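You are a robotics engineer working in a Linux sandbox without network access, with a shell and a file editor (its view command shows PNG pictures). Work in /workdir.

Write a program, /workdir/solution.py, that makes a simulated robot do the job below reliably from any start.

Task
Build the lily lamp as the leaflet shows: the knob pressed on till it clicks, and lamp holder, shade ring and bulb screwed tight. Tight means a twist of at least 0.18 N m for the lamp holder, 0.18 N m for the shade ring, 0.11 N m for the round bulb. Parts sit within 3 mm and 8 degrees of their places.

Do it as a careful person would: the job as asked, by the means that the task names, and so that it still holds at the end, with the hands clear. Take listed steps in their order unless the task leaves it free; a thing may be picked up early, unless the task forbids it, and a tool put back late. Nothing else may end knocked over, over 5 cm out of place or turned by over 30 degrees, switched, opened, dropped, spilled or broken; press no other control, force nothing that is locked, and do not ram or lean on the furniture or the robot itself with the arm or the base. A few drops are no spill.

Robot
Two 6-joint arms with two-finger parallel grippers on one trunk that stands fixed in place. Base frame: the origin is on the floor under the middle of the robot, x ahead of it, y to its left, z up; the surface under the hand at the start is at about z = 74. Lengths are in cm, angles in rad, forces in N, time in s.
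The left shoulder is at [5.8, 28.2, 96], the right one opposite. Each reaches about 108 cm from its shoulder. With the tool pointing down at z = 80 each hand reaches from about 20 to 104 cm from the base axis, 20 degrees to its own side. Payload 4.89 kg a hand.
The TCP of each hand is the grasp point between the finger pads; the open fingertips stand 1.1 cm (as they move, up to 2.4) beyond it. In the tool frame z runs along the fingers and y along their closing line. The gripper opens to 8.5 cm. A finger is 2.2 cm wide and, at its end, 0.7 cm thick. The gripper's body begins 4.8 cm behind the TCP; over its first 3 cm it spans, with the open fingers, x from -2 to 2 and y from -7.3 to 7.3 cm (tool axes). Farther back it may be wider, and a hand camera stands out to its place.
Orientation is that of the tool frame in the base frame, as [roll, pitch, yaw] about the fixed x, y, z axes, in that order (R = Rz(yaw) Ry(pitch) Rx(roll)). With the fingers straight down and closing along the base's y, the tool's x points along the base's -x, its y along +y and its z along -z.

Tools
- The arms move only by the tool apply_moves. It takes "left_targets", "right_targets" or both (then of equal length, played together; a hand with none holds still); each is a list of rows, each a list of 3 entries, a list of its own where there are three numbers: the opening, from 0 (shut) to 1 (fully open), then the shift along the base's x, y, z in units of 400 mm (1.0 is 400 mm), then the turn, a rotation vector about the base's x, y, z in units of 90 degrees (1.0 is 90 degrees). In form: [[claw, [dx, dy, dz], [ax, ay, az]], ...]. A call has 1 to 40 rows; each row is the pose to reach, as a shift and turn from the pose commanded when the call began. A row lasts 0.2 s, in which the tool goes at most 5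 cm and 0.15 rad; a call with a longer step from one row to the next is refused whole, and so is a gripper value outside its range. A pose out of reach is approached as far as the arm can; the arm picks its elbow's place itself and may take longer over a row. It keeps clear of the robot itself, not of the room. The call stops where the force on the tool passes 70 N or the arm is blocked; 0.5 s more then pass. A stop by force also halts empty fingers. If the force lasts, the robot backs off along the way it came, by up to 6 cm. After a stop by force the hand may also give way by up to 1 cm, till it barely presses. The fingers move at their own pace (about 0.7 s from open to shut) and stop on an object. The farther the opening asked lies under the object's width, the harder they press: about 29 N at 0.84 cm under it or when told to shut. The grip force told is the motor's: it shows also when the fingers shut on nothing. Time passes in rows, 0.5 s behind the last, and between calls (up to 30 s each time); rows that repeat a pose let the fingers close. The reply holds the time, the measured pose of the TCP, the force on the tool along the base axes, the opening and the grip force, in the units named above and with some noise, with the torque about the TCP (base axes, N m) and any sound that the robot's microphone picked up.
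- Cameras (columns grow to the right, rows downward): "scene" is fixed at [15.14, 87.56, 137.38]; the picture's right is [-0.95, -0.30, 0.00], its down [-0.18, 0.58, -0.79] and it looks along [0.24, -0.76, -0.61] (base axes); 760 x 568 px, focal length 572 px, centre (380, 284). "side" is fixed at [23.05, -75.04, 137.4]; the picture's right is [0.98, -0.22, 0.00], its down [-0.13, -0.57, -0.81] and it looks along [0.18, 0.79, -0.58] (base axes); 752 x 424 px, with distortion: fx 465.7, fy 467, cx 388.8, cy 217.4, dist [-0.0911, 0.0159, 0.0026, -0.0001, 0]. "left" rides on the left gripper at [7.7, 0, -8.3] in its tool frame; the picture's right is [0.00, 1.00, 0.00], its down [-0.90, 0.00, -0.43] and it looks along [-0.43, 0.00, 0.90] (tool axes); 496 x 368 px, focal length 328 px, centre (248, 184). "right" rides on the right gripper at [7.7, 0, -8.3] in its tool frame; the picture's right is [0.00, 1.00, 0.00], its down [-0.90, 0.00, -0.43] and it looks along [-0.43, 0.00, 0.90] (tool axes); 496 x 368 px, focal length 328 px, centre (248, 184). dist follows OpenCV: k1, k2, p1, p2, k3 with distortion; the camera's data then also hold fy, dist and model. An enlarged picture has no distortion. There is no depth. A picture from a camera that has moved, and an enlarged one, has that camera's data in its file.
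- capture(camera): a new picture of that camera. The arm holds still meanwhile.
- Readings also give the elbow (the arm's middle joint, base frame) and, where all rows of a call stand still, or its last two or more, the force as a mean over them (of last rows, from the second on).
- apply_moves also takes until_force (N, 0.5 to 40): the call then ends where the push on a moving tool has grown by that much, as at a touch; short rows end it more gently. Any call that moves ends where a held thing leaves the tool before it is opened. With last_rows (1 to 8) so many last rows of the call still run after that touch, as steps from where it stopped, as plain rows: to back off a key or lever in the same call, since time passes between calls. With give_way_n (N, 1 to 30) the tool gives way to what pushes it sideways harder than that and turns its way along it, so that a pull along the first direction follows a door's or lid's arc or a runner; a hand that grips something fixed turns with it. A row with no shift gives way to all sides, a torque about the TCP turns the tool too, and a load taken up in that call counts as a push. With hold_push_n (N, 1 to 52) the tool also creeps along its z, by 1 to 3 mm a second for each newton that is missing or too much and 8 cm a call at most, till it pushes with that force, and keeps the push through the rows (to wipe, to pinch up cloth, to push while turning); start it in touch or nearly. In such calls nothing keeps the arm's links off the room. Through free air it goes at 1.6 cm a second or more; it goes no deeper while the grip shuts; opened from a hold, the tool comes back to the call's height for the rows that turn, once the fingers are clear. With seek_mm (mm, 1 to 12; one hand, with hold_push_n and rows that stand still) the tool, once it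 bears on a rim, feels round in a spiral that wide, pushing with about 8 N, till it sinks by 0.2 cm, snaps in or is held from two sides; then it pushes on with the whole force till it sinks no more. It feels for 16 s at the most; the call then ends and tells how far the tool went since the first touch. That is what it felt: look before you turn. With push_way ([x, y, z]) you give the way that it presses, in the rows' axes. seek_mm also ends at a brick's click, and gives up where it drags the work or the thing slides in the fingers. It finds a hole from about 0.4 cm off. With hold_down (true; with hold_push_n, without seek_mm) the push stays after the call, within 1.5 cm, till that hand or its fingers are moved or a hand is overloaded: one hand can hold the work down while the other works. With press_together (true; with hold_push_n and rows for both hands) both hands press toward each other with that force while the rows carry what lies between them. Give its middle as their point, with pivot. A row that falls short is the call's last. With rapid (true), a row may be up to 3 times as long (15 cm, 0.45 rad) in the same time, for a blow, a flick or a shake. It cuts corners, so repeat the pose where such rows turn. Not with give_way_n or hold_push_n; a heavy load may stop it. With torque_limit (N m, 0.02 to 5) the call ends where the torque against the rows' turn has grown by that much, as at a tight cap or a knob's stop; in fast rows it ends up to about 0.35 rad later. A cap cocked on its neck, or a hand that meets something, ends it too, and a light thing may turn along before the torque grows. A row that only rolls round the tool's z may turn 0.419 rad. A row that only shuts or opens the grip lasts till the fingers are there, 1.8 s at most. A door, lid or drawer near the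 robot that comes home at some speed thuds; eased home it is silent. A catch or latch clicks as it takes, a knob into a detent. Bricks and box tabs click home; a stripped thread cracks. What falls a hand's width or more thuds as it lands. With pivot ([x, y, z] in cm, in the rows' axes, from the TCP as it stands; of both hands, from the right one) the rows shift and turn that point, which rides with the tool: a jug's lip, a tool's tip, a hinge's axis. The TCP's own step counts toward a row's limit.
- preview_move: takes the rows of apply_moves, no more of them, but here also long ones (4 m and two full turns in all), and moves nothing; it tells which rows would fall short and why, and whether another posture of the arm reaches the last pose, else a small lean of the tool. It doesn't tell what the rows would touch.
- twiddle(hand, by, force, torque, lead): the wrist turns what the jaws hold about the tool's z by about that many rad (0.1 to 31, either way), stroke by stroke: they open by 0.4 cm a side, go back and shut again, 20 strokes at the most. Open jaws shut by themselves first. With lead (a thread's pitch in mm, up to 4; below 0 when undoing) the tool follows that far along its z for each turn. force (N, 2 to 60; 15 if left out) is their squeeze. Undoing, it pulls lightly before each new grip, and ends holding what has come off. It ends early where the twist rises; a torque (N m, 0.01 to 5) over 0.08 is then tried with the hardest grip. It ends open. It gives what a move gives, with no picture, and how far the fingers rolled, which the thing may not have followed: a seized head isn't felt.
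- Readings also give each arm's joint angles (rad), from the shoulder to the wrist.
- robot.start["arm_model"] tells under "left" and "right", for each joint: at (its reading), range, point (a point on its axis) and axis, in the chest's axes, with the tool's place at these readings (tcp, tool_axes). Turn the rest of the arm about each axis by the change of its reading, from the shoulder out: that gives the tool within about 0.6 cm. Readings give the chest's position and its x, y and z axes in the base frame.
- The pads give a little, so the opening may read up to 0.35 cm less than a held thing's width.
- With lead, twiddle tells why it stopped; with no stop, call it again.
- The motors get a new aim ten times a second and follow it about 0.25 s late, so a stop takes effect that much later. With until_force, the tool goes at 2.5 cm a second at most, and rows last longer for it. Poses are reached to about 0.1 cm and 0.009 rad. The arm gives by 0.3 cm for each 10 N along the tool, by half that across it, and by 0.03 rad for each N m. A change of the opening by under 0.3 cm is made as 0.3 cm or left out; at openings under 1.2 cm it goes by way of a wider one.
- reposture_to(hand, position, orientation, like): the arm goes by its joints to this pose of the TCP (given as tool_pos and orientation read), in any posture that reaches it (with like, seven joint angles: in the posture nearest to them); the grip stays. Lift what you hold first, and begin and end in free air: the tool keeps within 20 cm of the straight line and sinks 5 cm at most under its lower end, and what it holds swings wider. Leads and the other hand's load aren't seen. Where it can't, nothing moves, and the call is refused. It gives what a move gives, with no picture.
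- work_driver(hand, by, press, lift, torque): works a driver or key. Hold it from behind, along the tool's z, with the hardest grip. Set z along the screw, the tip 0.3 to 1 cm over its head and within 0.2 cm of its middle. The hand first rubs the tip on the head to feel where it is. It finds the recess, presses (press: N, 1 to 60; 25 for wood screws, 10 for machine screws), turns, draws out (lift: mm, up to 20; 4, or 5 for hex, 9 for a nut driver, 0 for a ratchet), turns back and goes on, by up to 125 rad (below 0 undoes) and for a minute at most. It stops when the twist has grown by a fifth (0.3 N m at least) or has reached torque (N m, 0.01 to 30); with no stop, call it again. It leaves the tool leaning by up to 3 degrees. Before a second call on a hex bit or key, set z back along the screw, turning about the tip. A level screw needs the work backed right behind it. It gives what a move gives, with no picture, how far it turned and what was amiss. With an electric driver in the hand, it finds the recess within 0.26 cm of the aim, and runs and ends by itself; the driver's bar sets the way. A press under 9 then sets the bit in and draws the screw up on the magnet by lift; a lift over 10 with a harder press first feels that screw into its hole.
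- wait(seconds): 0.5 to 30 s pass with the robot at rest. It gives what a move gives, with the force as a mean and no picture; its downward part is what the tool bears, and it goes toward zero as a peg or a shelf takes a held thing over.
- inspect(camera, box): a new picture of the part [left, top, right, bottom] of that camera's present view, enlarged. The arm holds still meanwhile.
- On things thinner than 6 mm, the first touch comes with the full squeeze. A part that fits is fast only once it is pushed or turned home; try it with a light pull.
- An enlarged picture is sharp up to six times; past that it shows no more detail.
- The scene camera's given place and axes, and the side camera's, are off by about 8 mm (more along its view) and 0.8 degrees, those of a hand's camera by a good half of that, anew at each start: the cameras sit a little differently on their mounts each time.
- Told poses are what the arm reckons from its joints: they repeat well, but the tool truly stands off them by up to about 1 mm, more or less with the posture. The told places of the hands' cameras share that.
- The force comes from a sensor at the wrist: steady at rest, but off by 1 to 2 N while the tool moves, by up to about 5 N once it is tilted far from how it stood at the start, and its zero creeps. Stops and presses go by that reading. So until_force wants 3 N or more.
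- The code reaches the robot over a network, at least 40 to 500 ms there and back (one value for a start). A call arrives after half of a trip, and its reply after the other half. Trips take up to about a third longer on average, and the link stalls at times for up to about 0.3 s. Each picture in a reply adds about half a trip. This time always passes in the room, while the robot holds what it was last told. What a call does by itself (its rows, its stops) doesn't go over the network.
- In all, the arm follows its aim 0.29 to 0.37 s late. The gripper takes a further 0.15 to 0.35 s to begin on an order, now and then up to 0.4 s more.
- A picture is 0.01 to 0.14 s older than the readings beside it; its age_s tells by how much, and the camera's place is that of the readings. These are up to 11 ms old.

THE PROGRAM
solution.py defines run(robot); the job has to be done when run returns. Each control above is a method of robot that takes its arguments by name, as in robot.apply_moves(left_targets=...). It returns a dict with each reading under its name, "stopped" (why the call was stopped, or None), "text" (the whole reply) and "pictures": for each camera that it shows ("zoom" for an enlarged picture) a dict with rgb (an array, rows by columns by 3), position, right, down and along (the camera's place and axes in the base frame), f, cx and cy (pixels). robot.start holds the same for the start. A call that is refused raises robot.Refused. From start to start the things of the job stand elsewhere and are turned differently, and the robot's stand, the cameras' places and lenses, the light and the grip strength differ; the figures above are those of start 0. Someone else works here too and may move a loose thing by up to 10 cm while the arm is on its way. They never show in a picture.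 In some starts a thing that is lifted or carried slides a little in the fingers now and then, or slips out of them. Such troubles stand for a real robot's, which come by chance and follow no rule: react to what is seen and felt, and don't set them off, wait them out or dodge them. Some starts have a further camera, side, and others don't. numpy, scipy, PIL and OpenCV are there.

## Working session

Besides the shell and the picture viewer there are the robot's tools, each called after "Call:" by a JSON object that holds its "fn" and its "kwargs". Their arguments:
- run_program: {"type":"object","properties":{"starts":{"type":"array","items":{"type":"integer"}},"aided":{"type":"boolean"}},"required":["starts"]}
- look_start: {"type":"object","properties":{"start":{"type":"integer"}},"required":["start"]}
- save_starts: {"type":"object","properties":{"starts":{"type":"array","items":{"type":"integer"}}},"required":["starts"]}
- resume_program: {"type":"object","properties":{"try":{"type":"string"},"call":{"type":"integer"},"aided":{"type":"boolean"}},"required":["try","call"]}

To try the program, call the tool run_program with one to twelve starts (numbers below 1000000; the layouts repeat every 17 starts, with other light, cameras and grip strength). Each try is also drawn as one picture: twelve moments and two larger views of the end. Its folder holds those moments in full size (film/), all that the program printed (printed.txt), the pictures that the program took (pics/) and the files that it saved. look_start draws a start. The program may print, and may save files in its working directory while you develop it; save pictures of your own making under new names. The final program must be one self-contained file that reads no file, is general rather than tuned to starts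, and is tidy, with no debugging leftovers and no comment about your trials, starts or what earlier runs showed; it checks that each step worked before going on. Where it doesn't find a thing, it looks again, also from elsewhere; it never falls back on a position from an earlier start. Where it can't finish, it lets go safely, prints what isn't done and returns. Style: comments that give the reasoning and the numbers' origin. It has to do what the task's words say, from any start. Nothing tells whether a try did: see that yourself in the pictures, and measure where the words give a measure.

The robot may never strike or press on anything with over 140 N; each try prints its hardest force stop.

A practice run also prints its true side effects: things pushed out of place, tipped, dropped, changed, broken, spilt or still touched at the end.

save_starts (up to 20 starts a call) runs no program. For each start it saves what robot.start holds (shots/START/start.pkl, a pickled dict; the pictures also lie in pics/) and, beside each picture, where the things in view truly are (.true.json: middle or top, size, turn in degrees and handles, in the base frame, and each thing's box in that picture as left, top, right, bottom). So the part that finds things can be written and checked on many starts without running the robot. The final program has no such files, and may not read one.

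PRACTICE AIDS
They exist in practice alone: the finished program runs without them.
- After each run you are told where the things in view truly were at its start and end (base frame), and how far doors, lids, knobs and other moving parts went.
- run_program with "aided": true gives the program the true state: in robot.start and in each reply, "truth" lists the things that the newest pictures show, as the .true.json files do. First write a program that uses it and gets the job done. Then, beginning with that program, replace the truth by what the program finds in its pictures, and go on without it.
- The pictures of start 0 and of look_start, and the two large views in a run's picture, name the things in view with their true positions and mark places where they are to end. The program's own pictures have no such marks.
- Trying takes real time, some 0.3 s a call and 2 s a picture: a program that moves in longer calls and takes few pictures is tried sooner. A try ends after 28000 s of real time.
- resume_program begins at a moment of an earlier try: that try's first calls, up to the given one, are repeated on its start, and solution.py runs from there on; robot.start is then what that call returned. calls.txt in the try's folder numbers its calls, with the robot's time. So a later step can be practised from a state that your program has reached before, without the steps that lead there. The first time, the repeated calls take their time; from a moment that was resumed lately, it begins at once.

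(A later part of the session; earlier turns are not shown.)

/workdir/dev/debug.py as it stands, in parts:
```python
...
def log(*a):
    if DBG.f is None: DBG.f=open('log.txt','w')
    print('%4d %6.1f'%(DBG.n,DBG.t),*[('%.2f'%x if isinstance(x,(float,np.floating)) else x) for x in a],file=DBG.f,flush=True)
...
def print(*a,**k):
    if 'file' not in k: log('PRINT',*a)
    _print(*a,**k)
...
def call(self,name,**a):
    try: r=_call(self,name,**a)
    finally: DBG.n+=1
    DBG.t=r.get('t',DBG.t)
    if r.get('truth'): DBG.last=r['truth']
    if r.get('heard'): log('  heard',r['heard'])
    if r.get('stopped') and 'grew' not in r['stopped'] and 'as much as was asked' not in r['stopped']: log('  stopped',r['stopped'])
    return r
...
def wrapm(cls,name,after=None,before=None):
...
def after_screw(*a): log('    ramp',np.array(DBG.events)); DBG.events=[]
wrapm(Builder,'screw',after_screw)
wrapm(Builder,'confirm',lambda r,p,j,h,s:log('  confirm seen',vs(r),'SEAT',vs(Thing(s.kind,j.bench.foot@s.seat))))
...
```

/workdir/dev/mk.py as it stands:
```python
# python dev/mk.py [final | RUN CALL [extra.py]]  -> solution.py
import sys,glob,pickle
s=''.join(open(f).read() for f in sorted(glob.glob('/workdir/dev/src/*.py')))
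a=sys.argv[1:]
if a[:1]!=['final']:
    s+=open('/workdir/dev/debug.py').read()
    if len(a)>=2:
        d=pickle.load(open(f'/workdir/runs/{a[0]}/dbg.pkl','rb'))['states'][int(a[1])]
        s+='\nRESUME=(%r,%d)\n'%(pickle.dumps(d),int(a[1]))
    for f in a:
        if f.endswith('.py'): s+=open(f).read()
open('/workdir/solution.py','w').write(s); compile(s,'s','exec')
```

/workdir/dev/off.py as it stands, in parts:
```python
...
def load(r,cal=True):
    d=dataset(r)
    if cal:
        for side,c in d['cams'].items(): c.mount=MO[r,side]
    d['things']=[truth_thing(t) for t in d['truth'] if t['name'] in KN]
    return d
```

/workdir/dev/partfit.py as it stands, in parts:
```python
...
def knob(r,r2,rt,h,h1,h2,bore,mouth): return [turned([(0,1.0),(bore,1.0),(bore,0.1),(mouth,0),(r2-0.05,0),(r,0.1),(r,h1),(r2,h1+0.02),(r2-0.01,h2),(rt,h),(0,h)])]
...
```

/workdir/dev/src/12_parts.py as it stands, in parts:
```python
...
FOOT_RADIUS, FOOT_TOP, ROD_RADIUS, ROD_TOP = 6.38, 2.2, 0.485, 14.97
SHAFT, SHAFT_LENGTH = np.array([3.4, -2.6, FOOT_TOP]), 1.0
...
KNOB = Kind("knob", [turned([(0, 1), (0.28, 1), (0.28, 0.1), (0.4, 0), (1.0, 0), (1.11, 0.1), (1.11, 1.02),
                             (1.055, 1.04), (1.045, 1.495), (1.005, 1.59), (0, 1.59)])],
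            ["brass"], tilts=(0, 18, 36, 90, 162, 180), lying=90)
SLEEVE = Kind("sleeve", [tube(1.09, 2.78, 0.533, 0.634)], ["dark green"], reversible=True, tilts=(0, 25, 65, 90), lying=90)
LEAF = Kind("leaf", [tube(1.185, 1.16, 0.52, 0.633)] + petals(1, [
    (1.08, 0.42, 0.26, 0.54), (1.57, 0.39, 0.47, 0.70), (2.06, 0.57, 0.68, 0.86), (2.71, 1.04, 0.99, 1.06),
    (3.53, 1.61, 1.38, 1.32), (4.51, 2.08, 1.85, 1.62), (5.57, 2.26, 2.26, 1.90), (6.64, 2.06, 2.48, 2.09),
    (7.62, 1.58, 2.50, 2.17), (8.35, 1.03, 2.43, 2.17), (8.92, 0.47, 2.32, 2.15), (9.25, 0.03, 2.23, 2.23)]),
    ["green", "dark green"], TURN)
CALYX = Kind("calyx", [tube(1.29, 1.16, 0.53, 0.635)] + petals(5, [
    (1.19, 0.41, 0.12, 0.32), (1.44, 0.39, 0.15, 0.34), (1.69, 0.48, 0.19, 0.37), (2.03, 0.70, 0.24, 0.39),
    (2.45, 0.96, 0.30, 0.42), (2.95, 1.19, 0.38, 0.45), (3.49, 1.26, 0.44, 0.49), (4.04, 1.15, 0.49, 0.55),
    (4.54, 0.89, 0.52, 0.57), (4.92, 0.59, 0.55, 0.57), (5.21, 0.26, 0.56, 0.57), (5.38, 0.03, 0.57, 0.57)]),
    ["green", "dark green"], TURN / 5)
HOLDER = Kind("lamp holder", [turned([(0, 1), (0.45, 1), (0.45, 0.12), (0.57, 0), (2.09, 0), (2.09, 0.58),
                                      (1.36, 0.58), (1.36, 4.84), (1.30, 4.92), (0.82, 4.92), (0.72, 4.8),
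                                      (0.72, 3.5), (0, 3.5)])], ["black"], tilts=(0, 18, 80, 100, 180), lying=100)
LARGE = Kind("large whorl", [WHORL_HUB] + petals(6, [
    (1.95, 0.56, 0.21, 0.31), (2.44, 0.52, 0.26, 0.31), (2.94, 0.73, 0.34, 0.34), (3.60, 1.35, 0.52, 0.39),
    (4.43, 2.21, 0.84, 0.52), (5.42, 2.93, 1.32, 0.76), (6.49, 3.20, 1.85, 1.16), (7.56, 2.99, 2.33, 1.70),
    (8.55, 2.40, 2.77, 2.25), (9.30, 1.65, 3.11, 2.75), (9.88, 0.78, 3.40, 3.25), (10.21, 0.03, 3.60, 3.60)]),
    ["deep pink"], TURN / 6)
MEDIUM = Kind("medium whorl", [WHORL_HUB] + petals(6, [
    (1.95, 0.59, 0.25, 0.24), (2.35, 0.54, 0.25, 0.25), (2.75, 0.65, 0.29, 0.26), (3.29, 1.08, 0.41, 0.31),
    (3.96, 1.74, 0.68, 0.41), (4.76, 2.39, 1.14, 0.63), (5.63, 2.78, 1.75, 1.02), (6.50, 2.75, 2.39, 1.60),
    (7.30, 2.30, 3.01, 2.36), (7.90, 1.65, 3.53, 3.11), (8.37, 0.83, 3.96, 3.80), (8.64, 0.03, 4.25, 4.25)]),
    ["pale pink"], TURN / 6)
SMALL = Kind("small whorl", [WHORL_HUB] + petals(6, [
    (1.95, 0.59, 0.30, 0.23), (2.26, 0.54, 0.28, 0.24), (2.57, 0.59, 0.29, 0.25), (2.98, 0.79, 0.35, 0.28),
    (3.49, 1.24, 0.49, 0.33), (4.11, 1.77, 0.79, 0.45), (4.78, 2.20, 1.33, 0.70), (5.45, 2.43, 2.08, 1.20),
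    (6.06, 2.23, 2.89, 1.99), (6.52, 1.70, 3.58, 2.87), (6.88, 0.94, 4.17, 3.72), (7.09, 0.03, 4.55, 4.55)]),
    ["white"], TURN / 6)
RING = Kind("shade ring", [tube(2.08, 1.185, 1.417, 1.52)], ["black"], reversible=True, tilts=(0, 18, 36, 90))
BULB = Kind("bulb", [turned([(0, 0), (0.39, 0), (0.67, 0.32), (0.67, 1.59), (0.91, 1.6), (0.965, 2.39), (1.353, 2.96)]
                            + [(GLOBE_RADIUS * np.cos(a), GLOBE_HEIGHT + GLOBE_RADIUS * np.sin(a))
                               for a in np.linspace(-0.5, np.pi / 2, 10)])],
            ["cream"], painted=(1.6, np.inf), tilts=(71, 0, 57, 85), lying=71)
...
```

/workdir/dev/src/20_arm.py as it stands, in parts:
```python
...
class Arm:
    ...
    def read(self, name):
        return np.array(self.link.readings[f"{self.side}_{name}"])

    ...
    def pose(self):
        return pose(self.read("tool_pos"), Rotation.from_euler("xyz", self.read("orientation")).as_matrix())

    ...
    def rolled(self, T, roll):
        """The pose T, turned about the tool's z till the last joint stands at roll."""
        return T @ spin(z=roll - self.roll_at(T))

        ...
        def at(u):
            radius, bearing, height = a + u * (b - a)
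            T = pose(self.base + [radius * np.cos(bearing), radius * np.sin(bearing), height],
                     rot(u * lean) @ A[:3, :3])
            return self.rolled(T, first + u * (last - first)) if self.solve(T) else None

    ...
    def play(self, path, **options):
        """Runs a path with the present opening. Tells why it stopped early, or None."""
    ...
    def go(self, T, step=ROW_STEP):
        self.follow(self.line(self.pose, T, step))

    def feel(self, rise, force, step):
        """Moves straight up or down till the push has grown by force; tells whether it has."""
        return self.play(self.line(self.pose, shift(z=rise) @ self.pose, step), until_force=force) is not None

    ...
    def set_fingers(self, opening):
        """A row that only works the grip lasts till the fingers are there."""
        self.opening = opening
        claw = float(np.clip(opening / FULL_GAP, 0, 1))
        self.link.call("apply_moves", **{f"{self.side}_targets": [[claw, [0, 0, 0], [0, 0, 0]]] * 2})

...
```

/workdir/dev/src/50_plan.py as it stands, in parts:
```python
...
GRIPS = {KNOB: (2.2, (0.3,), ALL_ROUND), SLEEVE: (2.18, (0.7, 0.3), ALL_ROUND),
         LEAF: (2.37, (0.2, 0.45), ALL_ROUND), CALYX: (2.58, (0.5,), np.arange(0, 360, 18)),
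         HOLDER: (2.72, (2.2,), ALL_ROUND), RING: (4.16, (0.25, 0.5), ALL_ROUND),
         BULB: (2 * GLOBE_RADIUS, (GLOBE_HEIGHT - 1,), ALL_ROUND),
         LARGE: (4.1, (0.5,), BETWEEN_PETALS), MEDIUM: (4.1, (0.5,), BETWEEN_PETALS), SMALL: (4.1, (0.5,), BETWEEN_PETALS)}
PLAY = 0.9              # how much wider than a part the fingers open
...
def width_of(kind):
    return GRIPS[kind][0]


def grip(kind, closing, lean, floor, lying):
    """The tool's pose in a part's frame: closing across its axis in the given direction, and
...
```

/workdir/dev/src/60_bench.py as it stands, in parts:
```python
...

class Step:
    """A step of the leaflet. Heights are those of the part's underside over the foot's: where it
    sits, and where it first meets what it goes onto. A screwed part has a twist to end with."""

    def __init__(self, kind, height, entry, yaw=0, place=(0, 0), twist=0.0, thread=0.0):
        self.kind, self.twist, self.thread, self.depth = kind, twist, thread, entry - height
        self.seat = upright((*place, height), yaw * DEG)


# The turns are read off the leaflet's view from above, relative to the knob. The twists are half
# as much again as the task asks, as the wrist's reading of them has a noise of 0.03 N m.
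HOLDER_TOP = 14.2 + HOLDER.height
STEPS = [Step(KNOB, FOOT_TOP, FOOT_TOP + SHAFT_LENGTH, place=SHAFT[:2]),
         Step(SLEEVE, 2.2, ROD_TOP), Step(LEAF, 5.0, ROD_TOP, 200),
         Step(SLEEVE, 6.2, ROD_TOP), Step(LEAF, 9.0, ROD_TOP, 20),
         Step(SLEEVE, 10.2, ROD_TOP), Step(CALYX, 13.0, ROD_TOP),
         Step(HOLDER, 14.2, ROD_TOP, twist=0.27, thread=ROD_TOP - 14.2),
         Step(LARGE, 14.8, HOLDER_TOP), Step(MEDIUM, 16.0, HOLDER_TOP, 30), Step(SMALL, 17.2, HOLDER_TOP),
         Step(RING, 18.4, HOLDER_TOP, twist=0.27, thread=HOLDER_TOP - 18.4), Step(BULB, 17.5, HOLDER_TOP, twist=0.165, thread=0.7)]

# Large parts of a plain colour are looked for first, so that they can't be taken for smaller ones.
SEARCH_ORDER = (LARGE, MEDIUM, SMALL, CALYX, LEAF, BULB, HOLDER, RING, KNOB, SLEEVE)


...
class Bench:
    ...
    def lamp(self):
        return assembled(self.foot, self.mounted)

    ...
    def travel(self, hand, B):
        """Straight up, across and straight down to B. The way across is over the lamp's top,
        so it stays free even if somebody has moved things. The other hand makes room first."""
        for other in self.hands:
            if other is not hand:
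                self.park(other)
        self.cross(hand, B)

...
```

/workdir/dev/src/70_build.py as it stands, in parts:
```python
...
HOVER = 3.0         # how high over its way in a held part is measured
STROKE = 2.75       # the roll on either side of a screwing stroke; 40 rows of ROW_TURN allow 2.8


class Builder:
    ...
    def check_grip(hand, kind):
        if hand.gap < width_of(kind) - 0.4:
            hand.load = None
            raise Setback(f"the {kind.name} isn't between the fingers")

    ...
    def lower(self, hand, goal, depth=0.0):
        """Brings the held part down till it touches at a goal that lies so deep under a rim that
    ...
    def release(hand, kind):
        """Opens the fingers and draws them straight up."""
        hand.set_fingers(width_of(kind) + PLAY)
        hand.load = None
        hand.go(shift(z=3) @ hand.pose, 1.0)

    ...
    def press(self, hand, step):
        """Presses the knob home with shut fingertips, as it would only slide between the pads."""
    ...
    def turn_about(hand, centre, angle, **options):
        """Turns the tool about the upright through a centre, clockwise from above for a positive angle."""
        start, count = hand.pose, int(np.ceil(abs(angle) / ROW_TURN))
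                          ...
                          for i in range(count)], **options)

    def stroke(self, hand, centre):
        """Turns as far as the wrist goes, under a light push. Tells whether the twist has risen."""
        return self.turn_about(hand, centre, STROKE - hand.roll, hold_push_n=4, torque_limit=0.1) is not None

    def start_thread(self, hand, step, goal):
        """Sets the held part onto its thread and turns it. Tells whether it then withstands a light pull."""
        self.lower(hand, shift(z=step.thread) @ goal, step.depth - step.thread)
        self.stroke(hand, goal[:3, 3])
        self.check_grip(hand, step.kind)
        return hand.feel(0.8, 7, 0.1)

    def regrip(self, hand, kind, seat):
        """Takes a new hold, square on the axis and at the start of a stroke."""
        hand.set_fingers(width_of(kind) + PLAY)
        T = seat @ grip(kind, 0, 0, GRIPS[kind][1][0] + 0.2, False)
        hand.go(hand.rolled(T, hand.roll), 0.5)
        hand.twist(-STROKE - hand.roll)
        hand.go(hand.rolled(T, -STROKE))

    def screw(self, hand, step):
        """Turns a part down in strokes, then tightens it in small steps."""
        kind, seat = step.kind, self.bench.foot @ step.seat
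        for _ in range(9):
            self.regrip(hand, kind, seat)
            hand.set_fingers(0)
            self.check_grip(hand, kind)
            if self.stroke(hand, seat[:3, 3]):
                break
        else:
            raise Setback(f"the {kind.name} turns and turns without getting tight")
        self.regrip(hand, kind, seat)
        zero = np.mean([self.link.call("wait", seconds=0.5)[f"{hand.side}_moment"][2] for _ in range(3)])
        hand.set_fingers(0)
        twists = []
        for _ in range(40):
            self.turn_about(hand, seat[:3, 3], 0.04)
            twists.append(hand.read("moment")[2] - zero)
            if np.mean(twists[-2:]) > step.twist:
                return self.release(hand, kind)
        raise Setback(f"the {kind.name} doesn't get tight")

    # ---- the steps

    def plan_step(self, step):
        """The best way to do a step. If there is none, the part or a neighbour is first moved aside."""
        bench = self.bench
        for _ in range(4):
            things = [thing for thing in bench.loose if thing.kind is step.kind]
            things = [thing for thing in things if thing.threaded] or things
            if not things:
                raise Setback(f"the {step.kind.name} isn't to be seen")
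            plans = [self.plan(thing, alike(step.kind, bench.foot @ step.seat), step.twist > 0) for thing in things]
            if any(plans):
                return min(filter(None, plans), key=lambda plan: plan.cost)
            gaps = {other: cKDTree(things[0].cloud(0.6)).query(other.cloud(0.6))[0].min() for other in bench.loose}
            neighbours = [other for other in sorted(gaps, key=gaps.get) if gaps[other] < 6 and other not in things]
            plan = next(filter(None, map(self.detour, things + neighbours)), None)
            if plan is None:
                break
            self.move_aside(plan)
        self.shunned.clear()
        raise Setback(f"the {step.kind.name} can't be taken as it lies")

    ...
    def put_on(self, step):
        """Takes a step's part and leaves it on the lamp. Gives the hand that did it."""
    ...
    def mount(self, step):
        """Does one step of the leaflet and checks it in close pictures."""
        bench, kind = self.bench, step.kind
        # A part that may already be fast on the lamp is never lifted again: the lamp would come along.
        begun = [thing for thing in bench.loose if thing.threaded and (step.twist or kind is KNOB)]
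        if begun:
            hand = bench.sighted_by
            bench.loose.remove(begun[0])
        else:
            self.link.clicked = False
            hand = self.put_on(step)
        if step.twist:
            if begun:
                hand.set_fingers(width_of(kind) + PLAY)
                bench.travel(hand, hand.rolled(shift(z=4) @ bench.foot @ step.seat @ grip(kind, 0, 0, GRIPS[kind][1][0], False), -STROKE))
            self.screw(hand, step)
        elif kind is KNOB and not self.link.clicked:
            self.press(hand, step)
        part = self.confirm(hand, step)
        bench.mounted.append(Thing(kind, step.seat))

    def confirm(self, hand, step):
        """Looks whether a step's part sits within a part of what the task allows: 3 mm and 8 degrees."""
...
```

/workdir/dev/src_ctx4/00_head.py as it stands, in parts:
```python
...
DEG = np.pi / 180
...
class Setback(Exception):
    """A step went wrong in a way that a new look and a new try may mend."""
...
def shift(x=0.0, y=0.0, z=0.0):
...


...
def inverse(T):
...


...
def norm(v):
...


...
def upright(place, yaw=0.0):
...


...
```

```bash
cd /workdir && grep -v -e "fit measure" -e fit_lamp runs/019_start26/log.txt | cut -c1-330
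```

```text
 315    0.0 == mount 8 large whorl
 315    0.0   take large whorl left [61.08 31.59 76.7 ] lean 0 0 cost 0.58
 318  768.9     fit take worth 0.80 shift [-0.04 -0.05 -0.  ] turn [-0.01 -0.01  0.01]
 318  768.9     colour 0.83
 321  781.5   took gap 4.07
 323  785.2   load moved [-0.   -0.01 -0.  ] [ 0.2  -0.15 -0.1 ] old err [0.01 0.07 0.07] tilt 0/0 yawerr 0.0 new err [-0.    0.06  0.07] tilt 0/0 yawerr 0.1
 324  785.2   aim moved [-0.02  0.04] 0.00 err [0.06 0.05 0.  ] tilt 0/0 yawerr 0.3
 326  789.7     feel False [-2.53  3.5   0.4 ] bottom [ 0.05  0.01 19.57] F [-1.1  0.4  0.2] 
 327  793.0     feel False [-1.15  3.5   0.1 ] bottom [ 0.05 -0.   18.46] F [-1.1  0.6  0. ] 
 328  795.6     feel False [-3.16 10.    0.4 ] bottom [ 0.02 -0.03 15.27] F [-1.4  0.6  0.4] 
 329  798.0     feel True [-1.17  4.    0.1 ] bottom [ 0.02 -0.03 14.83] F [-1.1  0.7  0.5] 
 335  807.8   sight left moved [-0.01  0.  ] 0.00 err [0.05 0.05 0.  ] tilt 0/0 yawerr 0.3
 335  807.8     fit confirm worth 0.70 shift [ 0.09 -0.02 -0.01] turn [ 0.01 -0.26  0.12]
 335  807.8     colour 0.81
 335  807.8   confirm seen err [ 0.13  0.03 -0.01] tilt 0/0 yawerr 0.4 SEAT err [0.05 0.05 0.  ] tilt 0/0 yawerr 0.3
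 335  807.8 == mount 9 medium whorl
 340  823.5   sight right moved [-0.25  0.05] 0.00 err [-0.2  0.1  0. ] tilt 0/0 yawerr 0.3
 340  823.5   take medium whorl right [ 62.85 -18.39  77.03] lean 0 0 cost 0.37
 343  830.2     fit take worth 0.70 shift [0.06 0.03 0.  ] turn [ 0.02 -0.02  0.03]
 343  830.2     colour 0.89
 346  842.9   took gap 4.07
 348  846.2   load moved [-0.    0.02  0.  ] [-0.07  0.53 -0.2 ] old err [-0.05  0.02  0.  ] tilt 0/1 yawerr 0.3 new err [-0.06  0.04  0.  ] tilt 1/1 yawerr 0.5
 349  846.2   aim moved [ 0.05 -0.04] 0.00 err [-0.16  0.06  0.  ] tilt 0/0 yawerr 0.3
 351  850.6     feel False [-2.44  3.5   0.4 ] bottom [-0.02 -0.02 19.65] F [0.3 1.4 0.1] 
 352  854.2     feel False [-1.23  3.5   0.1 ] bottom [ 0.02  0.01 18.44] F [-0.3  1.4  0.2] 
 353  856.2     feel False [-1.94 10.    0.4 ] bottom [ 0.01  0.02 16.47] F [-0.1  0.5  0.5] 
 354  858.9     feel True [-1.17  4.    0.1 ] bottom [ 0.02  0.02 16.02] F [0.  1.5 0.4] 
 360  868.9   sight right moved [-0.03  0.06] 0.00 err [-0.19  0.11  0.  ] tilt 0/0 yawerr 0.3
 360  868.9     fit confirm worth 0.64 shift [-0.04 -0.01  0.05] turn [0.35 0.07 0.14]
 360  868.9     colour 0.84
 360  868.9   confirm seen err [-0.13  0.1   0.05] tilt 0/0 yawerr 0.5 SEAT err [-0.09  0.11  0.  ] tilt 0/0 yawerr 0.3
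 360  868.9 == mount 10 small whorl
 360  868.9   take small whorl right [ 45.83 -39.62  77.17] lean 0 0 cost 0.37
 363  878.3     fit take worth 0.64 shift [ 0.   -0.07  0.  ] turn [-0.01  0.    0.06]
 363  878.3     colour 0.74
 366  890.8   took gap 4.07
 368  895.3   load moved [-0.06  0.02 -0.04] [0.28 0.1  0.03] old err [-0.08 -0.03 -0.07] tilt 0/0 yawerr -0.0 new err [-0.01 -0.03 -0.02] tilt 0/0 yawerr -0.1
 369  895.3   aim moved [ 0.03 -0.06] 0.00 err [-0.15  0.05  0.  ] tilt 0/0 yawerr 0.3
 371  899.9     feel False [-2.54  3.5   0.4 ] bottom [-0.01 -0.09 19.59] F [-0.5  0.4  0.4] 
 372  903.2     feel False [-1.17  3.5   0.1 ] bottom [ 0.01 -0.05 18.45] F [-0.2  1.   0. ] 
 373  904.6     feel False [-0.75 10.    0.4 ] bottom [ 0.   -0.05 17.69] F [ 0.2  1.3 -0.1] 
 374  906.8     feel True [-1.19  4.    0.1 ] bottom [ 0.03 -0.04 17.24] F [-0.4  1.   0.5] 
 380  918.2   sight right moved [-0.05  0.04] 0.00 err [-0.2   0.09  0.  ] tilt 0/0 yawerr 0.3
 380  918.2     fit confirm worth 0.60 shift [-0.06  0.    0.01] turn [0.18 0.31 0.32]
 380  918.2     colour 0.64
 380  918.2     fit confirm worth 0.60 shift [-0.06  0.    0.01] turn [  0.15   0.33 -11.68]
 380  918.2     colour 0.64
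 380  918.2     fit confirm worth 0.24 shift [-0.03  0.03 -0.04] turn [-0.61  0.89 -2.18]
 380  918.2     colour 0.54
 380  918.2     fit confirm worth 0.25 shift [-0.06  0.01 -0.02] turn [ 0.33 -0.13  1.99]
 380  918.2     colour 0.51
 380  918.2     fit confirm worth 0.59 shift [-0.06  0.    0.01] turn [ 0.22  0.27 12.3 ]
 380  918.2     colour 0.64
 380  918.2     fit confirm worth 0.59 shift [-0.06  0.    0.01] turn [0.2  0.29 0.3 ]
 380  918.2     colour 0.64
 380  918.2   confirm seen err [-0.16  0.09  0.01] tilt 0/0 yawerr 0.6 SEAT err [-0.1   0.09  0.  ] tilt 0/0 yawerr 0.3
 380  918.2 == mount 11 shade ring
 385  937.6   sight left moved [ 0.22 -0.09] 0.00 err [ 0.02 -0.    0.  ] tilt 0/0 yawerr 0.3
 385  937.6   take shade ring left [46.51 14.5  75.49] lean 0 0 cost 0.31
 388  944.5     fit take worth 0.71 shift [-0.07  0.02  0.  ] turn [-0.   -0.01 -0.44]
 388  944.5     colour 0.86
 391  956.9   took gap 4.16
 393  964.7   load moved [-0.   -0.01 -0.  ] [-0.05 -0.68 -1.07] old err [ 0.03 -0.05  0.04] tilt 0/0 new err [ 0.04 -0.04  0.04] tilt 1/0
 394  964.7   aim moved [0.01 0.01] 0.00 err [0.04 0.01 0.  ] tilt 0/0 yawerr 0.3
 396  968.8     feel False [-2.49  3.5   0.4 ] bottom [ 0.    0.06 19.59] F [-1.7  0.3  0.2] 
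 397  971.3     feel True [-1.17  4.    0.1 ] bottom [-0.    0.02 18.9 ] F [-1.7 -1.3 -0.2] 
 398  980.0     turn False roll 2.75 z 21.34 21.13 F [-1.9  1.4  4.7] M [-0.13 -0.08  0.04] gap 4.16
 399  982.2     feel True [0.8 7.  0.1] bottom [-0.01  0.01 18.69] F [-1.5  1.1 -1.3] 
 401  985.5 == screw
 407 1005.9     turn False roll 2.75 z 21.07 20.89 F [-2.2  1.   5.2] M [ 0.01 -0.12  0.05] gap 4.07
 413 1024.7     turn True roll 1.96 z 21.12 20.96 F [-0.9 -0.1  0. ] M [ 0.01 -0.14 -0.11] gap 4.20
 431 1048.1     ramp [0.12 0.17 0.2  0.23 0.26 0.26 0.29 0.34]
 435 1057.8   sight left moved [0.06 0.04] 0.00 err [0.09 0.05 0.  ] tilt 0/0 yawerr 1.3
 435 1057.8     fit confirm worth 0.66 shift [-0.05 -0.02  0.04] turn [ 0.73  1.46 -1.25]
 435 1057.8     colour 0.91
 435 1057.8   confirm seen err [0.04 0.03 0.03] tilt 2/0 SEAT err [ 0.09  0.05 -0.01] tilt 0/0
 435 1057.8 == mount 12 bulb
 435 1057.8   move_aside [ 43.26 -24.83  74.9 ] tilt 0.00
 435 1057.8   take bulb right [ 50.58 -20.95  76.53] lean 31 40 cost 1.80
 439 1071.2     fit take worth 0.69 shift [-0.15 -0.65 -0.  ] turn [-0.  -0.   1.2]
 439 1071.2     colour 0.59
 442 1083.8   took gap 3.92
 444 1089.2   load moved [-0.01  0.02 -0.  ] [ 0.6   0.03 -3.11] old err [-0.1  -0.06  0.27] tilt 0/5 new err [-0.06 -0.02  0.27] tilt 2/5
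 446 1093.0     feel False [-2.52  3.5   0.4 ] bottom [-15.83 -24.95   1.99] F [-0.5  1.9  1.5] 
 447 1095.2     feel True [-1.19  3.5   0.1 ] bottom [-15.84 -24.98   1.5 ] F [0.2 1.1 2.2] 
 448 1100.9   stopped stopped in row 3 (right hand): it sank and bears again, or is held from two sides; the commanded pose is now the measured one
 448 1100.9     seek None [4] bottom [-15.77 -25.11   0.27] F [0.  1.9 1.9] stopped in row 3 (right hand): it sank and bears again, or is held from two sides; the commanded pose is now the measured one
 449 1102.3     feel True [-0.97  4.    0.1 ] bottom [-15.76 -25.11   0.27] F [-0.3  2.   2. ] 
 455 1113.8 examine bulb [ 43.26 -24.83  78.23] -> [ 43.39 -24.85  78.23] tilt 0 err [-0.11  0.05  0.03] tilt 0/0
 459 1122.3   sight right moved [-0.27  0.07] 0.00 err [-0.18  0.12  0.  ] tilt 0/0 yawerr 1.3
 459 1122.3   take bulb right [ 43.39 -24.85  78.23] lean 0 0 cost 0.32
 462 1129.7     fit take worth 0.72 shift [0.05 0.01 0.  ] turn [-0.    0.   -0.28]
 462 1129.7     colour 0.91
 465 1141.4   took gap 4.00
 467 1148.6   load moved [0.   0.03 0.  ] [ 1.21  0.87 -2.89] old err [-0.15 -0.03  0.05] tilt 0/1 new err [-0.13 -0.03  0.05] tilt 1/1
 468 1148.6   aim moved [ 0.01 -0.13] 0.00 err [-0.17 -0.01  0.  ] tilt 0/0 yawerr 1.3
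 470 1152.8     feel False [-2.52  3.5   0.4 ] bottom [ 0.04 -0.04 19.63] F [0.  1.7 0. ] 
 471 1156.5     feel True [-1.21  3.5   0.1 ] bottom [-0.03 -0.06 18.36] F [-1.3  1.1  0.1] 
 472 1173.8     seek None [4] bottom [ 0.06 -0.05 18.38] F [-5.   2.2  4.3] : [[1.0, 0.0, 0.0002], [0.0, 1.0, 0.0], [-0.0002, 0.0, 1.0]]
 473 1175.3     feel True [-0.88  4.    0.1 ] bottom [ 0.05 -0.06 18.37] F [-3.9  2.1  0.4] 
 474 1188.3     turn False roll 2.75 z 24.21 23.93 F [-1.8  0.6  3.7] M [-0.08 -0.07  0.04] gap 4.00
 475 1190.6     feel True [0.8 7.  0.1] bottom [ 0.19 -0.18 18.09] F [-1.2  0.7 -1.2] 
 477 1193.9 == screw
 483 1215.9     turn False roll 2.74 z 23.61 23.37 F [-0.1 -3.   1.8] M [-0.09 -0.02  0.  ] gap 3.96
 489 1240.2     turn False roll 2.75 z 23.52 23.27 F [-0.1 -3.1  2.4] M [-0.06 -0.07  0.01] gap 4.00
 495 1257.0     turn True roll -0.62 z 23.54 23.47 F [0.1 4.5 0.4] M [-0.01  0.06 -0.13] gap 4.05
 513 1279.3     ramp [0.12 0.13 0.16 0.15 0.17 0.17 0.16 0.23]
 517 1288.0   sight right moved [0.08 0.1 ] -2.62 err [-0.09  0.09  0.  ] tilt 0/0 yawerr -1.3
 517 1288.0     fit confirm worth 0.49 shift [-0.06  0.01 -0.02] turn [-0.42  0.11 -1.6 ]
 517 1288.0     colour 0.75
 517 1288.0   confirm seen err [-0.15  0.1   0.01] tilt 0/0 SEAT err [-0.09  0.09  0.03] tilt 0/0
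 518 1295.4 PRINT The lamp is built.
 518 1295.4 END []
```

View /workdir/runs/019_start26/film.png

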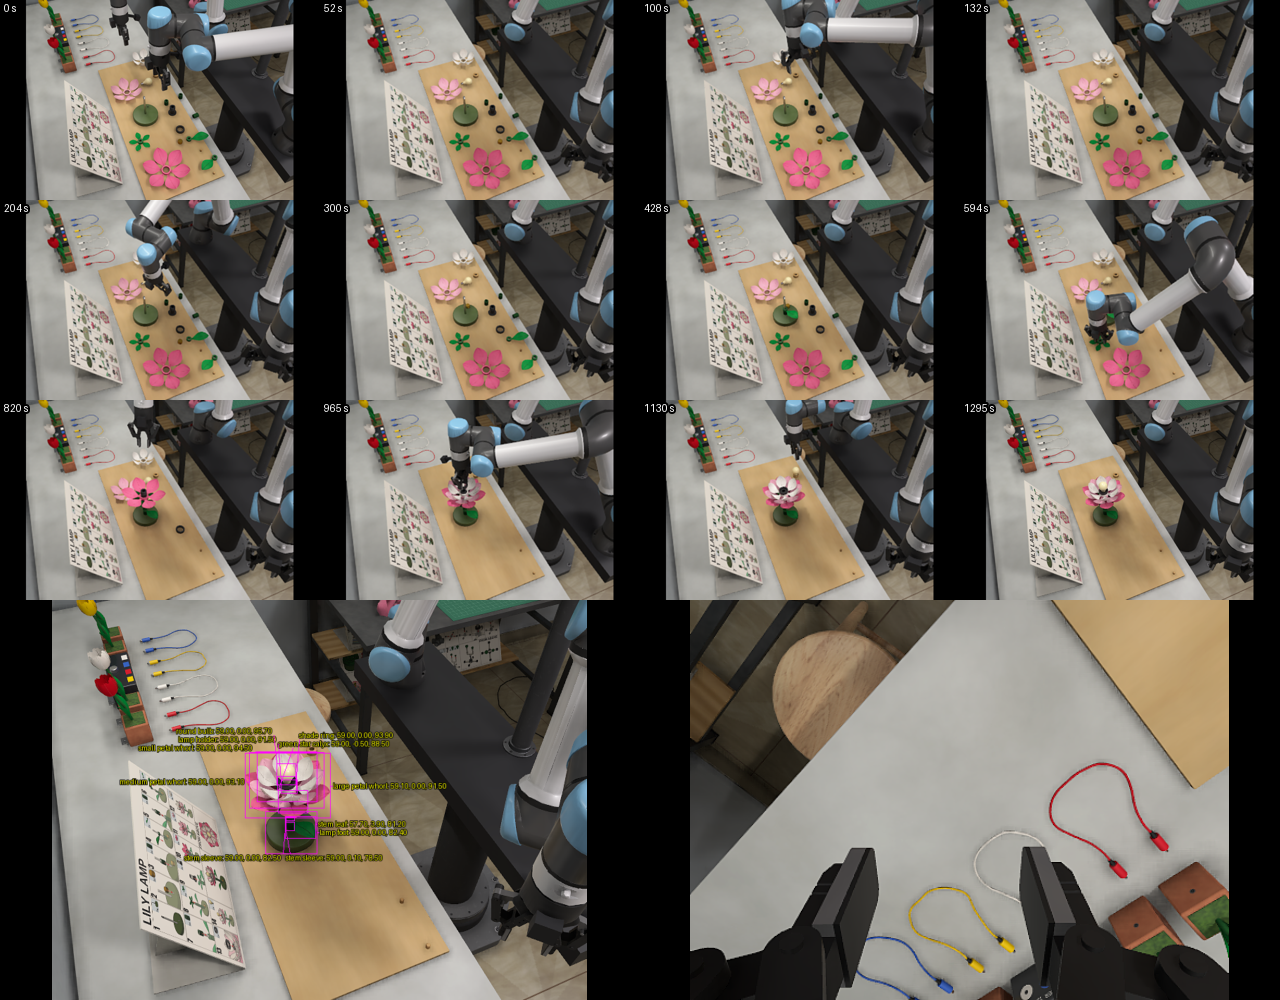

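```bash
cd /workdir && cat > dev/yaws.py <<'EOF'
import pickle,sys,glob
for run in sys.argv[1:]:
    d=pickle.load(open(glob.glob(f'/workdir/runs/*{run}')[-1]+'/dbg.pkl','rb')); last=None
    for s in d['shots']:
        if len(s['state']['mounted'])<7: continue
        row=[(t['name'].replace(' petal whorl','').split()[-1],t['yaw']) for t in s['truth'] if t['name'] in('lamp foot','green star calyx','lamp holder','large petal whorl','medium petal whorl','small petal whorl','shade ring') and abs(t['centre'][0]-s['state']['foot'][0,3])+abs(t['centre'][1]-s['state']['foot'][1,3])<1.5]
        if row!=last: print(s['n'],s['tag'],row)
        last=row
EOF
python dev/yaws.py 019_start26; python - <<'EOF'
import pickle
d=pickle.load(open('/workdir/runs/019_start26/dbg.pkl','rb')); print(d['shots'][-1]['truth'][-2:])
EOF
tail -3 runs/019_start26/calls.txt; ls runs/019_start26
```

```text
318 take [('foot', -90.0), ('calyx', -91.0), ('holder', -99.0)]
323 measure_load [('foot', -90.0), ('calyx', -91.0), ('large', -150.0), ('holder', -99.0)]
348 measure_load [('foot', -90.0), ('calyx', -91.0), ('large', -150.0), ('medium', -60.0), ('holder', -99.0)]
368 measure_load [('foot', -90.0), ('calyx', -91.0), ('large', -150.0), ('medium', -60.0), ('small', 150.0), ('holder', -99.0)]
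393 measure_load [('foot', -90.0), ('calyx', -91.0), ('large', -150.0), ('medium', -60.0), ('small', 150.0), ('holder', -99.0), ('ring', 126.0)]
433 sight_lamp [('foot', -91.0), ('calyx', -91.0), ('large', -156.0), ('medium', -67.0), ('small', 142.0), ('holder', -105.0), ('ring', -69.0)]
515 sight_lamp [('foot', -91.0), ('calyx', -92.0), ('large', -158.0), ('medium', -69.0), ('small', 141.0), ('holder', -106.0), ('ring', -71.0)]
[{'name': 'lamp work board', 'centre': [56.0, 0.0, 75.2], 'size': [86.0, 35.0, 2.4], 'yaw': -90.0, 'tilt': 0, 'foot_top_z': [74.0, 76.4]}, {'name': 'lily lamp leaflet', 'centre': [87.5, 8.1, 87.3], 'size': [42.0, 19.3, 26.5], 'yaw': -96.0, 'tilt': 0, 'foot_top_z': [74.0, 100.5]}]
516 1288.0 s apply_moves
517 1288.0 s inspect
518 1295.4 s apply_moves
calls.txt
dbg.pkl
film
film.png
log.txt
pics
printed.txt
solution.py
```

```bash
cd /workdir && python - <<'EOF'
def sub(p,a,b):
    p='/workdir/dev/'+p; s=open(p).read(); assert a in s,(p,a); open(p,'w').write(s.replace(a,b))
s=open('dev/src/60_bench.py').read()
a=s.index('class Step:'); b=s.index('# Large parts of a plain')
s=s[:a]+'''class Step:
    """A step of the leaflet. Heights are those of the part's underside over the foot's: where it sits,
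    and where it first meets a rim or its thread. A screwed part has a twist that the task asks
    for and a twist to aim at."""

    def __init__(self, kind, height, entry, yaw=0, place=(0, 0), twist=None):
        self.kind, self.twist, self.depth = kind, twist, entry - height
        self.seat = upright((*place, height), yaw * DEG)


# The turns are read off the leaflet's view from above, relative to the knob. The twists aim at least
# 0.06 N m over what is asked, four times the noise in reading them. The holder gets the most: ring
# and bulb pass their twist on to it, and if it gave way it would take the whorls round.
HOLDER_TOP = 14.2 + HOLDER.height
STEPS = [Step(KNOB, FOOT_TOP, FOOT_TOP + SHAFT_LENGTH, place=SHAFT[:2]),
         Step(SLEEVE, 2.2, ROD_TOP), Step(LEAF, 5.0, ROD_TOP, 200),
         Step(SLEEVE, 6.2, ROD_TOP), Step(LEAF, 9.0, ROD_TOP, 20),
         Step(SLEEVE, 10.2, ROD_TOP), Step(CALYX, 13.0, ROD_TOP),
         Step(HOLDER, 14.2, 14.7, twist=(0.18, 0.34)),
         Step(LARGE, 14.8, HOLDER_TOP), Step(MEDIUM, 16.0, HOLDER_TOP, 30), Step(SMALL, 17.2, HOLDER_TOP),
         Step(RING, 18.4, 18.9, twist=(0.18, 0.245)), Step(BULB, 17.5, 18.35, twist=(0.11, 0.17))]

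'''+s[b:]
open('dev/src/60_bench.py','w').write(s)
s=open('dev/src/70_build.py').read()
a=s.index('    def start_thread'); b=s.index('    # ---- the steps')
s=s[:a]+'''    def start_thread(self, hand, step, goal):
        """Sets the held part onto its thread and turns it. Tells whether it then withstands a pull
        of 5 N, half of what would lift the lamp."""
        self.lower(hand, shift(z=step.depth) @ goal)
        self.stroke(hand, goal[:3, 3])
        self.check_grip(hand, step.kind)
        return hand.feel(0.8, STROKE_PUSH + 5, 0.1)

    def tighten(self, hand, step, centre):
        """Grips, and turns in small steps with a reading at rest after each, since a stop by torque
        comes up to 0.35 rad late. Tells whether the part has got tight."""
        asked, aim = step.twist
        zero = np.mean([self.link.call("wait", seconds=0.5)[f"{hand.side}_moment"][2] for _ in range(4)])
        hand.set_fingers(0)
        # The foot slips on the board at 0.3 N m; this push of about 8 N nearly doubles that.
        hand.play([shift(z=-0.25) @ hand.pose])
        twists = [0.0, 0.0]
        for count in range(45):
            self.turn_about(hand, centre, 0.028)
            twists.append(hand.read("moment")[2] - zero)
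            twist = np.mean(twists[-3:])
            # If it hasn't risen for ten steps, the fingers are slipping, or the part isn't down yet.
            if twist > aim or (count > 14 and twist < np.mean(twists[-13:-10]) + 0.02):
                break
        return twist > asked + 0.04

    def screw(self, hand, step):
        """Turns a part down in strokes till the twist rises, and tightens it. The threads take up to five turns."""
        kind, seat, risen = step.kind, self.bench.foot @ step.seat, False
        T = seat @ grip(kind, 0, 0, GRIPS[kind][1][0] + 0.2, False)
        self.bench.travel(hand, hand.rolled(T, -STROKE)) if norm(hand.pose[:3, 3] - T[:3, 3]) > 2 else None
        for _ in range(10):
            hand.set_fingers(width_of(kind) + PLAY)
            hand.go(hand.rolled(T, hand.roll), 0.5)
            hand.twist(-STROKE - hand.roll)
            hand.go(hand.rolled(T, -STROKE))
            if risen and self.tighten(hand, step, seat[:3, 3]):
                return self.release(hand, kind)
            hand.set_fingers(0)
            self.check_grip(hand, kind)
            risen = self.stroke(hand, seat[:3, 3])
        raise Setback(f"the {kind.name} doesn't get tight")

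'''+s[b:]
open('dev/src/70_build.py','w').write(s)
sub('src/70_build.py','''        self.bench.travel(hand, hand.rolled(T, -STROKE)) if norm(hand.pose[:3, 3] - T[:3, 3]) > 2 else None
''','''        if norm(hand.pose[:3, 3] - T[:3, 3]) > 5:
            hand.set_fingers(width_of(kind) + PLAY)
            self.bench.travel(hand, hand.rolled(shift(z=3) @ T, -STROKE))
''')
sub('src/70_build.py','''            if begun:
                hand.set_fingers(width_of(kind) + PLAY)
                bench.travel(hand, hand.rolled(shift(z=4) @ bench.foot @ step.seat @ grip(kind, 0, 0, GRIPS[kind][1][0], False), -STROKE))
''','')
sub('src/70_build.py','hold_push_n=4, torque_limit=0.1','hold_push_n=STROKE_PUSH, torque_limit=0.1')
sub('src/70_build.py','''allow 2.8
''','''allow 2.8
STROKE_PUSH = 4     # keeps a part on its thread, and the foot on the board
''')
sub('src/70_build.py','step.twist > 0','bool(step.twist)')
sub('src/70_build.py','''        part = self.confirm(hand, step)
''','''        self.confirm(hand, step)
''')
sub('debug.py',"wrapm(Builder,'screw',after_screw)","wrapm(Builder,'tighten',after_screw)")
EOF
cat > dev/x_knob.py <<'EOF'

def resumed(job):
    f=job.aim_at_lamp; bench=job.bench
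    def g(hand,step):
        f(hand,step); hand.load.pose=inverse(hand.pose)@shift(0.22,0.12)@hand.pose@hand.load.pose
    job.aim_at_lamp=g
    hand=job.put_on(STEPS[0]); log('clicked',job.link.clicked)
    try: job.confirm(hand,STEPS[0])
    except Setback as s: log(s)
    job.press(hand,STEPS[0]); job.confirm(hand,STEPS[0])
EOF
python dev/mk.py 017_start23 92 dev/x_knob.py
```

```text
(no output)
```

Call:
{"fn": "resume_program", "kwargs": {"try": "017_start23", "call": 92, "aided": true}}

```text
start 23: the program ran to its end; ended at 285 s after 24 calls; force stops 0; side effects: none; picture: runs/020_start23/film.png
truly, at the start (base frame, cm): lamp foot middle [74.0, 5.0, 82.4], turned -90.0 degrees; stem sleeve middle [58.6, -6.8, 76.3], turned 51.0 degrees; stem leaf middle [58.2, 46.9, 76.3], turned 5.0 degrees; stem sleeve middle [61.7, 37.1, 76.3], turned 156.0 degrees; stem leaf middle [56.1, 25.5, 76.2], turned -162.0 degrees; stem sleeve middle [50.7, 8.9, 75.1], turned 84.0 degrees; green star calyx middle [81.5, 18.0, 75.5], turned -90.0 degrees; large petal whorl middle [76.0, 36.5, 76.8], turned -90.0 degrees; medium petal whorl middle [78.0, -13.5, 77.1], turned -90.0 degrees; small petal whorl middle [75.6, -34.1, 77.3], turned 83.0 degrees; lamp holder middle [65.5, -12.2, 77.3], turned 142.0 degrees; shade ring middle [58.8, 6.5, 75.5], turned -109.0 degrees; round bulb middle [57.9, -27.0, 76.5], turned -74.0 degrees; dimmer knob middle [52.1, -23.4, 74.8], turned -179.0 degrees; lamp work board middle [71.0, 5.0, 75.2], turned -90.0 degrees
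truly, at the end (base frame, cm): lamp foot middle [74.0, 5.0, 82.4], turned -90.0 degrees; stem sleeve middle [58.6, -6.8, 76.3], turned 51.0 degrees; stem leaf middle [58.2, 46.9, 76.3], turned 5.0 degrees; stem sleeve middle [61.7, 37.1, 76.3], turned 156.0 degrees; stem leaf middle [56.1, 25.5, 76.2], turned -162.0 degrees; stem sleeve middle [50.7, 8.9, 75.1], turned 84.0 degrees; green star calyx middle [81.5, 18.0, 75.5], turned -90.0 degrees; large petal whorl middle [76.0, 36.5, 76.8], turned -90.0 degrees; medium petal whorl middle [78.0, -13.5, 77.1], turned -90.0 degrees; small petal whorl middle [75.6, -34.1, 77.3], turned 83.0 degrees; lamp holder middle [65.5, -12.2, 77.3], turned 142.0 degrees; shade ring middle [58.8, 6.5, 75.5], turned -109.0 degrees; round bulb middle [58.5, -26.9, 76.5], turned -31.0 degrees; dimmer knob middle [71.4, 1.6, 77.9], turned -177.0 degrees; lamp work board middle [71.0, 5.0, 75.2], turned -90.0 degrees; lily lamp leaflet middle [102.2, -0.9, 87.3], turned -98.0 degrees
 in go
    self.follow(self.line(self.pose, T, step))
    ~~~~~~~~~~~^^^^^^^^^^^^^^^^^^^^^^^^^^^^^^^
  File "solution.py", line 455, in follow
    raise Setback(f"the {self.side} arm didn't get through: {stopped or 'out of reach'}")
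<run_path>.Setback: the right arm didn't get through: out of reach
```

```bash
cd /workdir && grep -v -e "fit measure" -e fit_lamp runs/020_start23/log.txt | cut -c1-330
```

```text
  92    0.0   take knob right [ 52.05 -23.43  74.8 ] lean 10 10 cost 0.76
  95  225.8     fit take worth 0.76 shift [ 0.02 -0.01  0.  ] turn [-0.    0.    0.05]
  95  225.8     colour 0.95
  98  237.5   took gap 2.21
 100  241.5   load moved [-0.02 -0.01 -0.01] [0.05 1.13 0.43] old err [-0.04 -0.02 -0.  ] tilt 0/0 new err [-0.03 -0.03  0.01] tilt 1/0
 101  241.5   aim moved [-0.08  0.01] 0.00 err [-0.09  0.    0.  ] tilt 0/0 yawerr -0.1
 103  245.2     feel False [-2.56  3.5   0.4 ] bottom [-2.59 -3.42  3.64] F [ 0.1 -0.4  0.3] 
 104  247.6     feel True [-1.15  3.5   0.1 ] bottom [-2.61 -3.42  3.2 ] F [-0.1 -0.7  0.2] 
 105  255.2   stopped stopped in row 3 (right hand): it sank and bears again, or is held from two sides; the commanded pose is now the measured one
 105  255.2     seek None [12] bottom [-2.67 -3.28  2.51] F [ 1.2 -0.2  1. ] stopped in row 3 (right hand): it sank and bears again, or is held from two sides; the commanded pose is now the measured one
 106  256.8     feel True [-1.01  4.    0.1 ] bottom [-2.68 -3.28  2.51] F [ 1.  -0.7  0.4] 
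 108  260.0 clicked False
 112  266.5   sight right moved [ 0.09 -0.02] 4.45 err [ 0.   -0.02  0.  ] tilt 0/0 yawerr 4.3
 112  266.5     fit confirm worth 0.40 shift [-0.49  0.29  0.1 ] turn [ 6.66  3.95 -1.4 ]
 112  266.5     colour 0.91
 112  266.5   confirm seen err [ 0.18  0.08 -0.51] tilt 8/34 SEAT err [ 0.66 -0.21 -0.6 ] tilt 0/34
 112  266.5 == press
 115  283.6   heard snap
 115  283.6     feel False [-3.  35.   0.1] bottom [-1.94 -3.03  6.35] F [-3.6 -3.3 28.3] 
 116  285.4 Traceback (most recent call last):
  File "solution.py", line 2023, in run
    job=Builder(robot); restore(job,d); resumed(job)
                                        ~~~~~~~^^^^^
  File "solution.py", line 2043, in resumed
    job.press(hand,STEPS[0]); job.confirm(hand,STEPS[0])
    ~~~~~~~~~^^^^^^^^^^^^^^^
  File "solution.py", line 1956, in g
    try: r=f(*a,**k)
           ~^^^^^^^^
  File "solution.py", line 1742, in press
    hand.go(shift(z=3) @ hand.pose, 1.0)
    ~~~~~~~^^^^^^^^^^^^^^^^^^^^^^^^^^^^^
  File "solution.py", line 458, in go
    self.follow(self.line(self.pose, T, step))
    ~~~~~~~~~~~^^^^^^^^^^^^^^^^^^^^^^^^^^^^^^^
  File "solution.py", line 455, in follow
    raise Setback(f"the {self.side} arm didn't get through: {stopped or 'out of reach'}")
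<run_path>.Setback: the right arm didn't get through: out of reach

 116  285.4 END []
```

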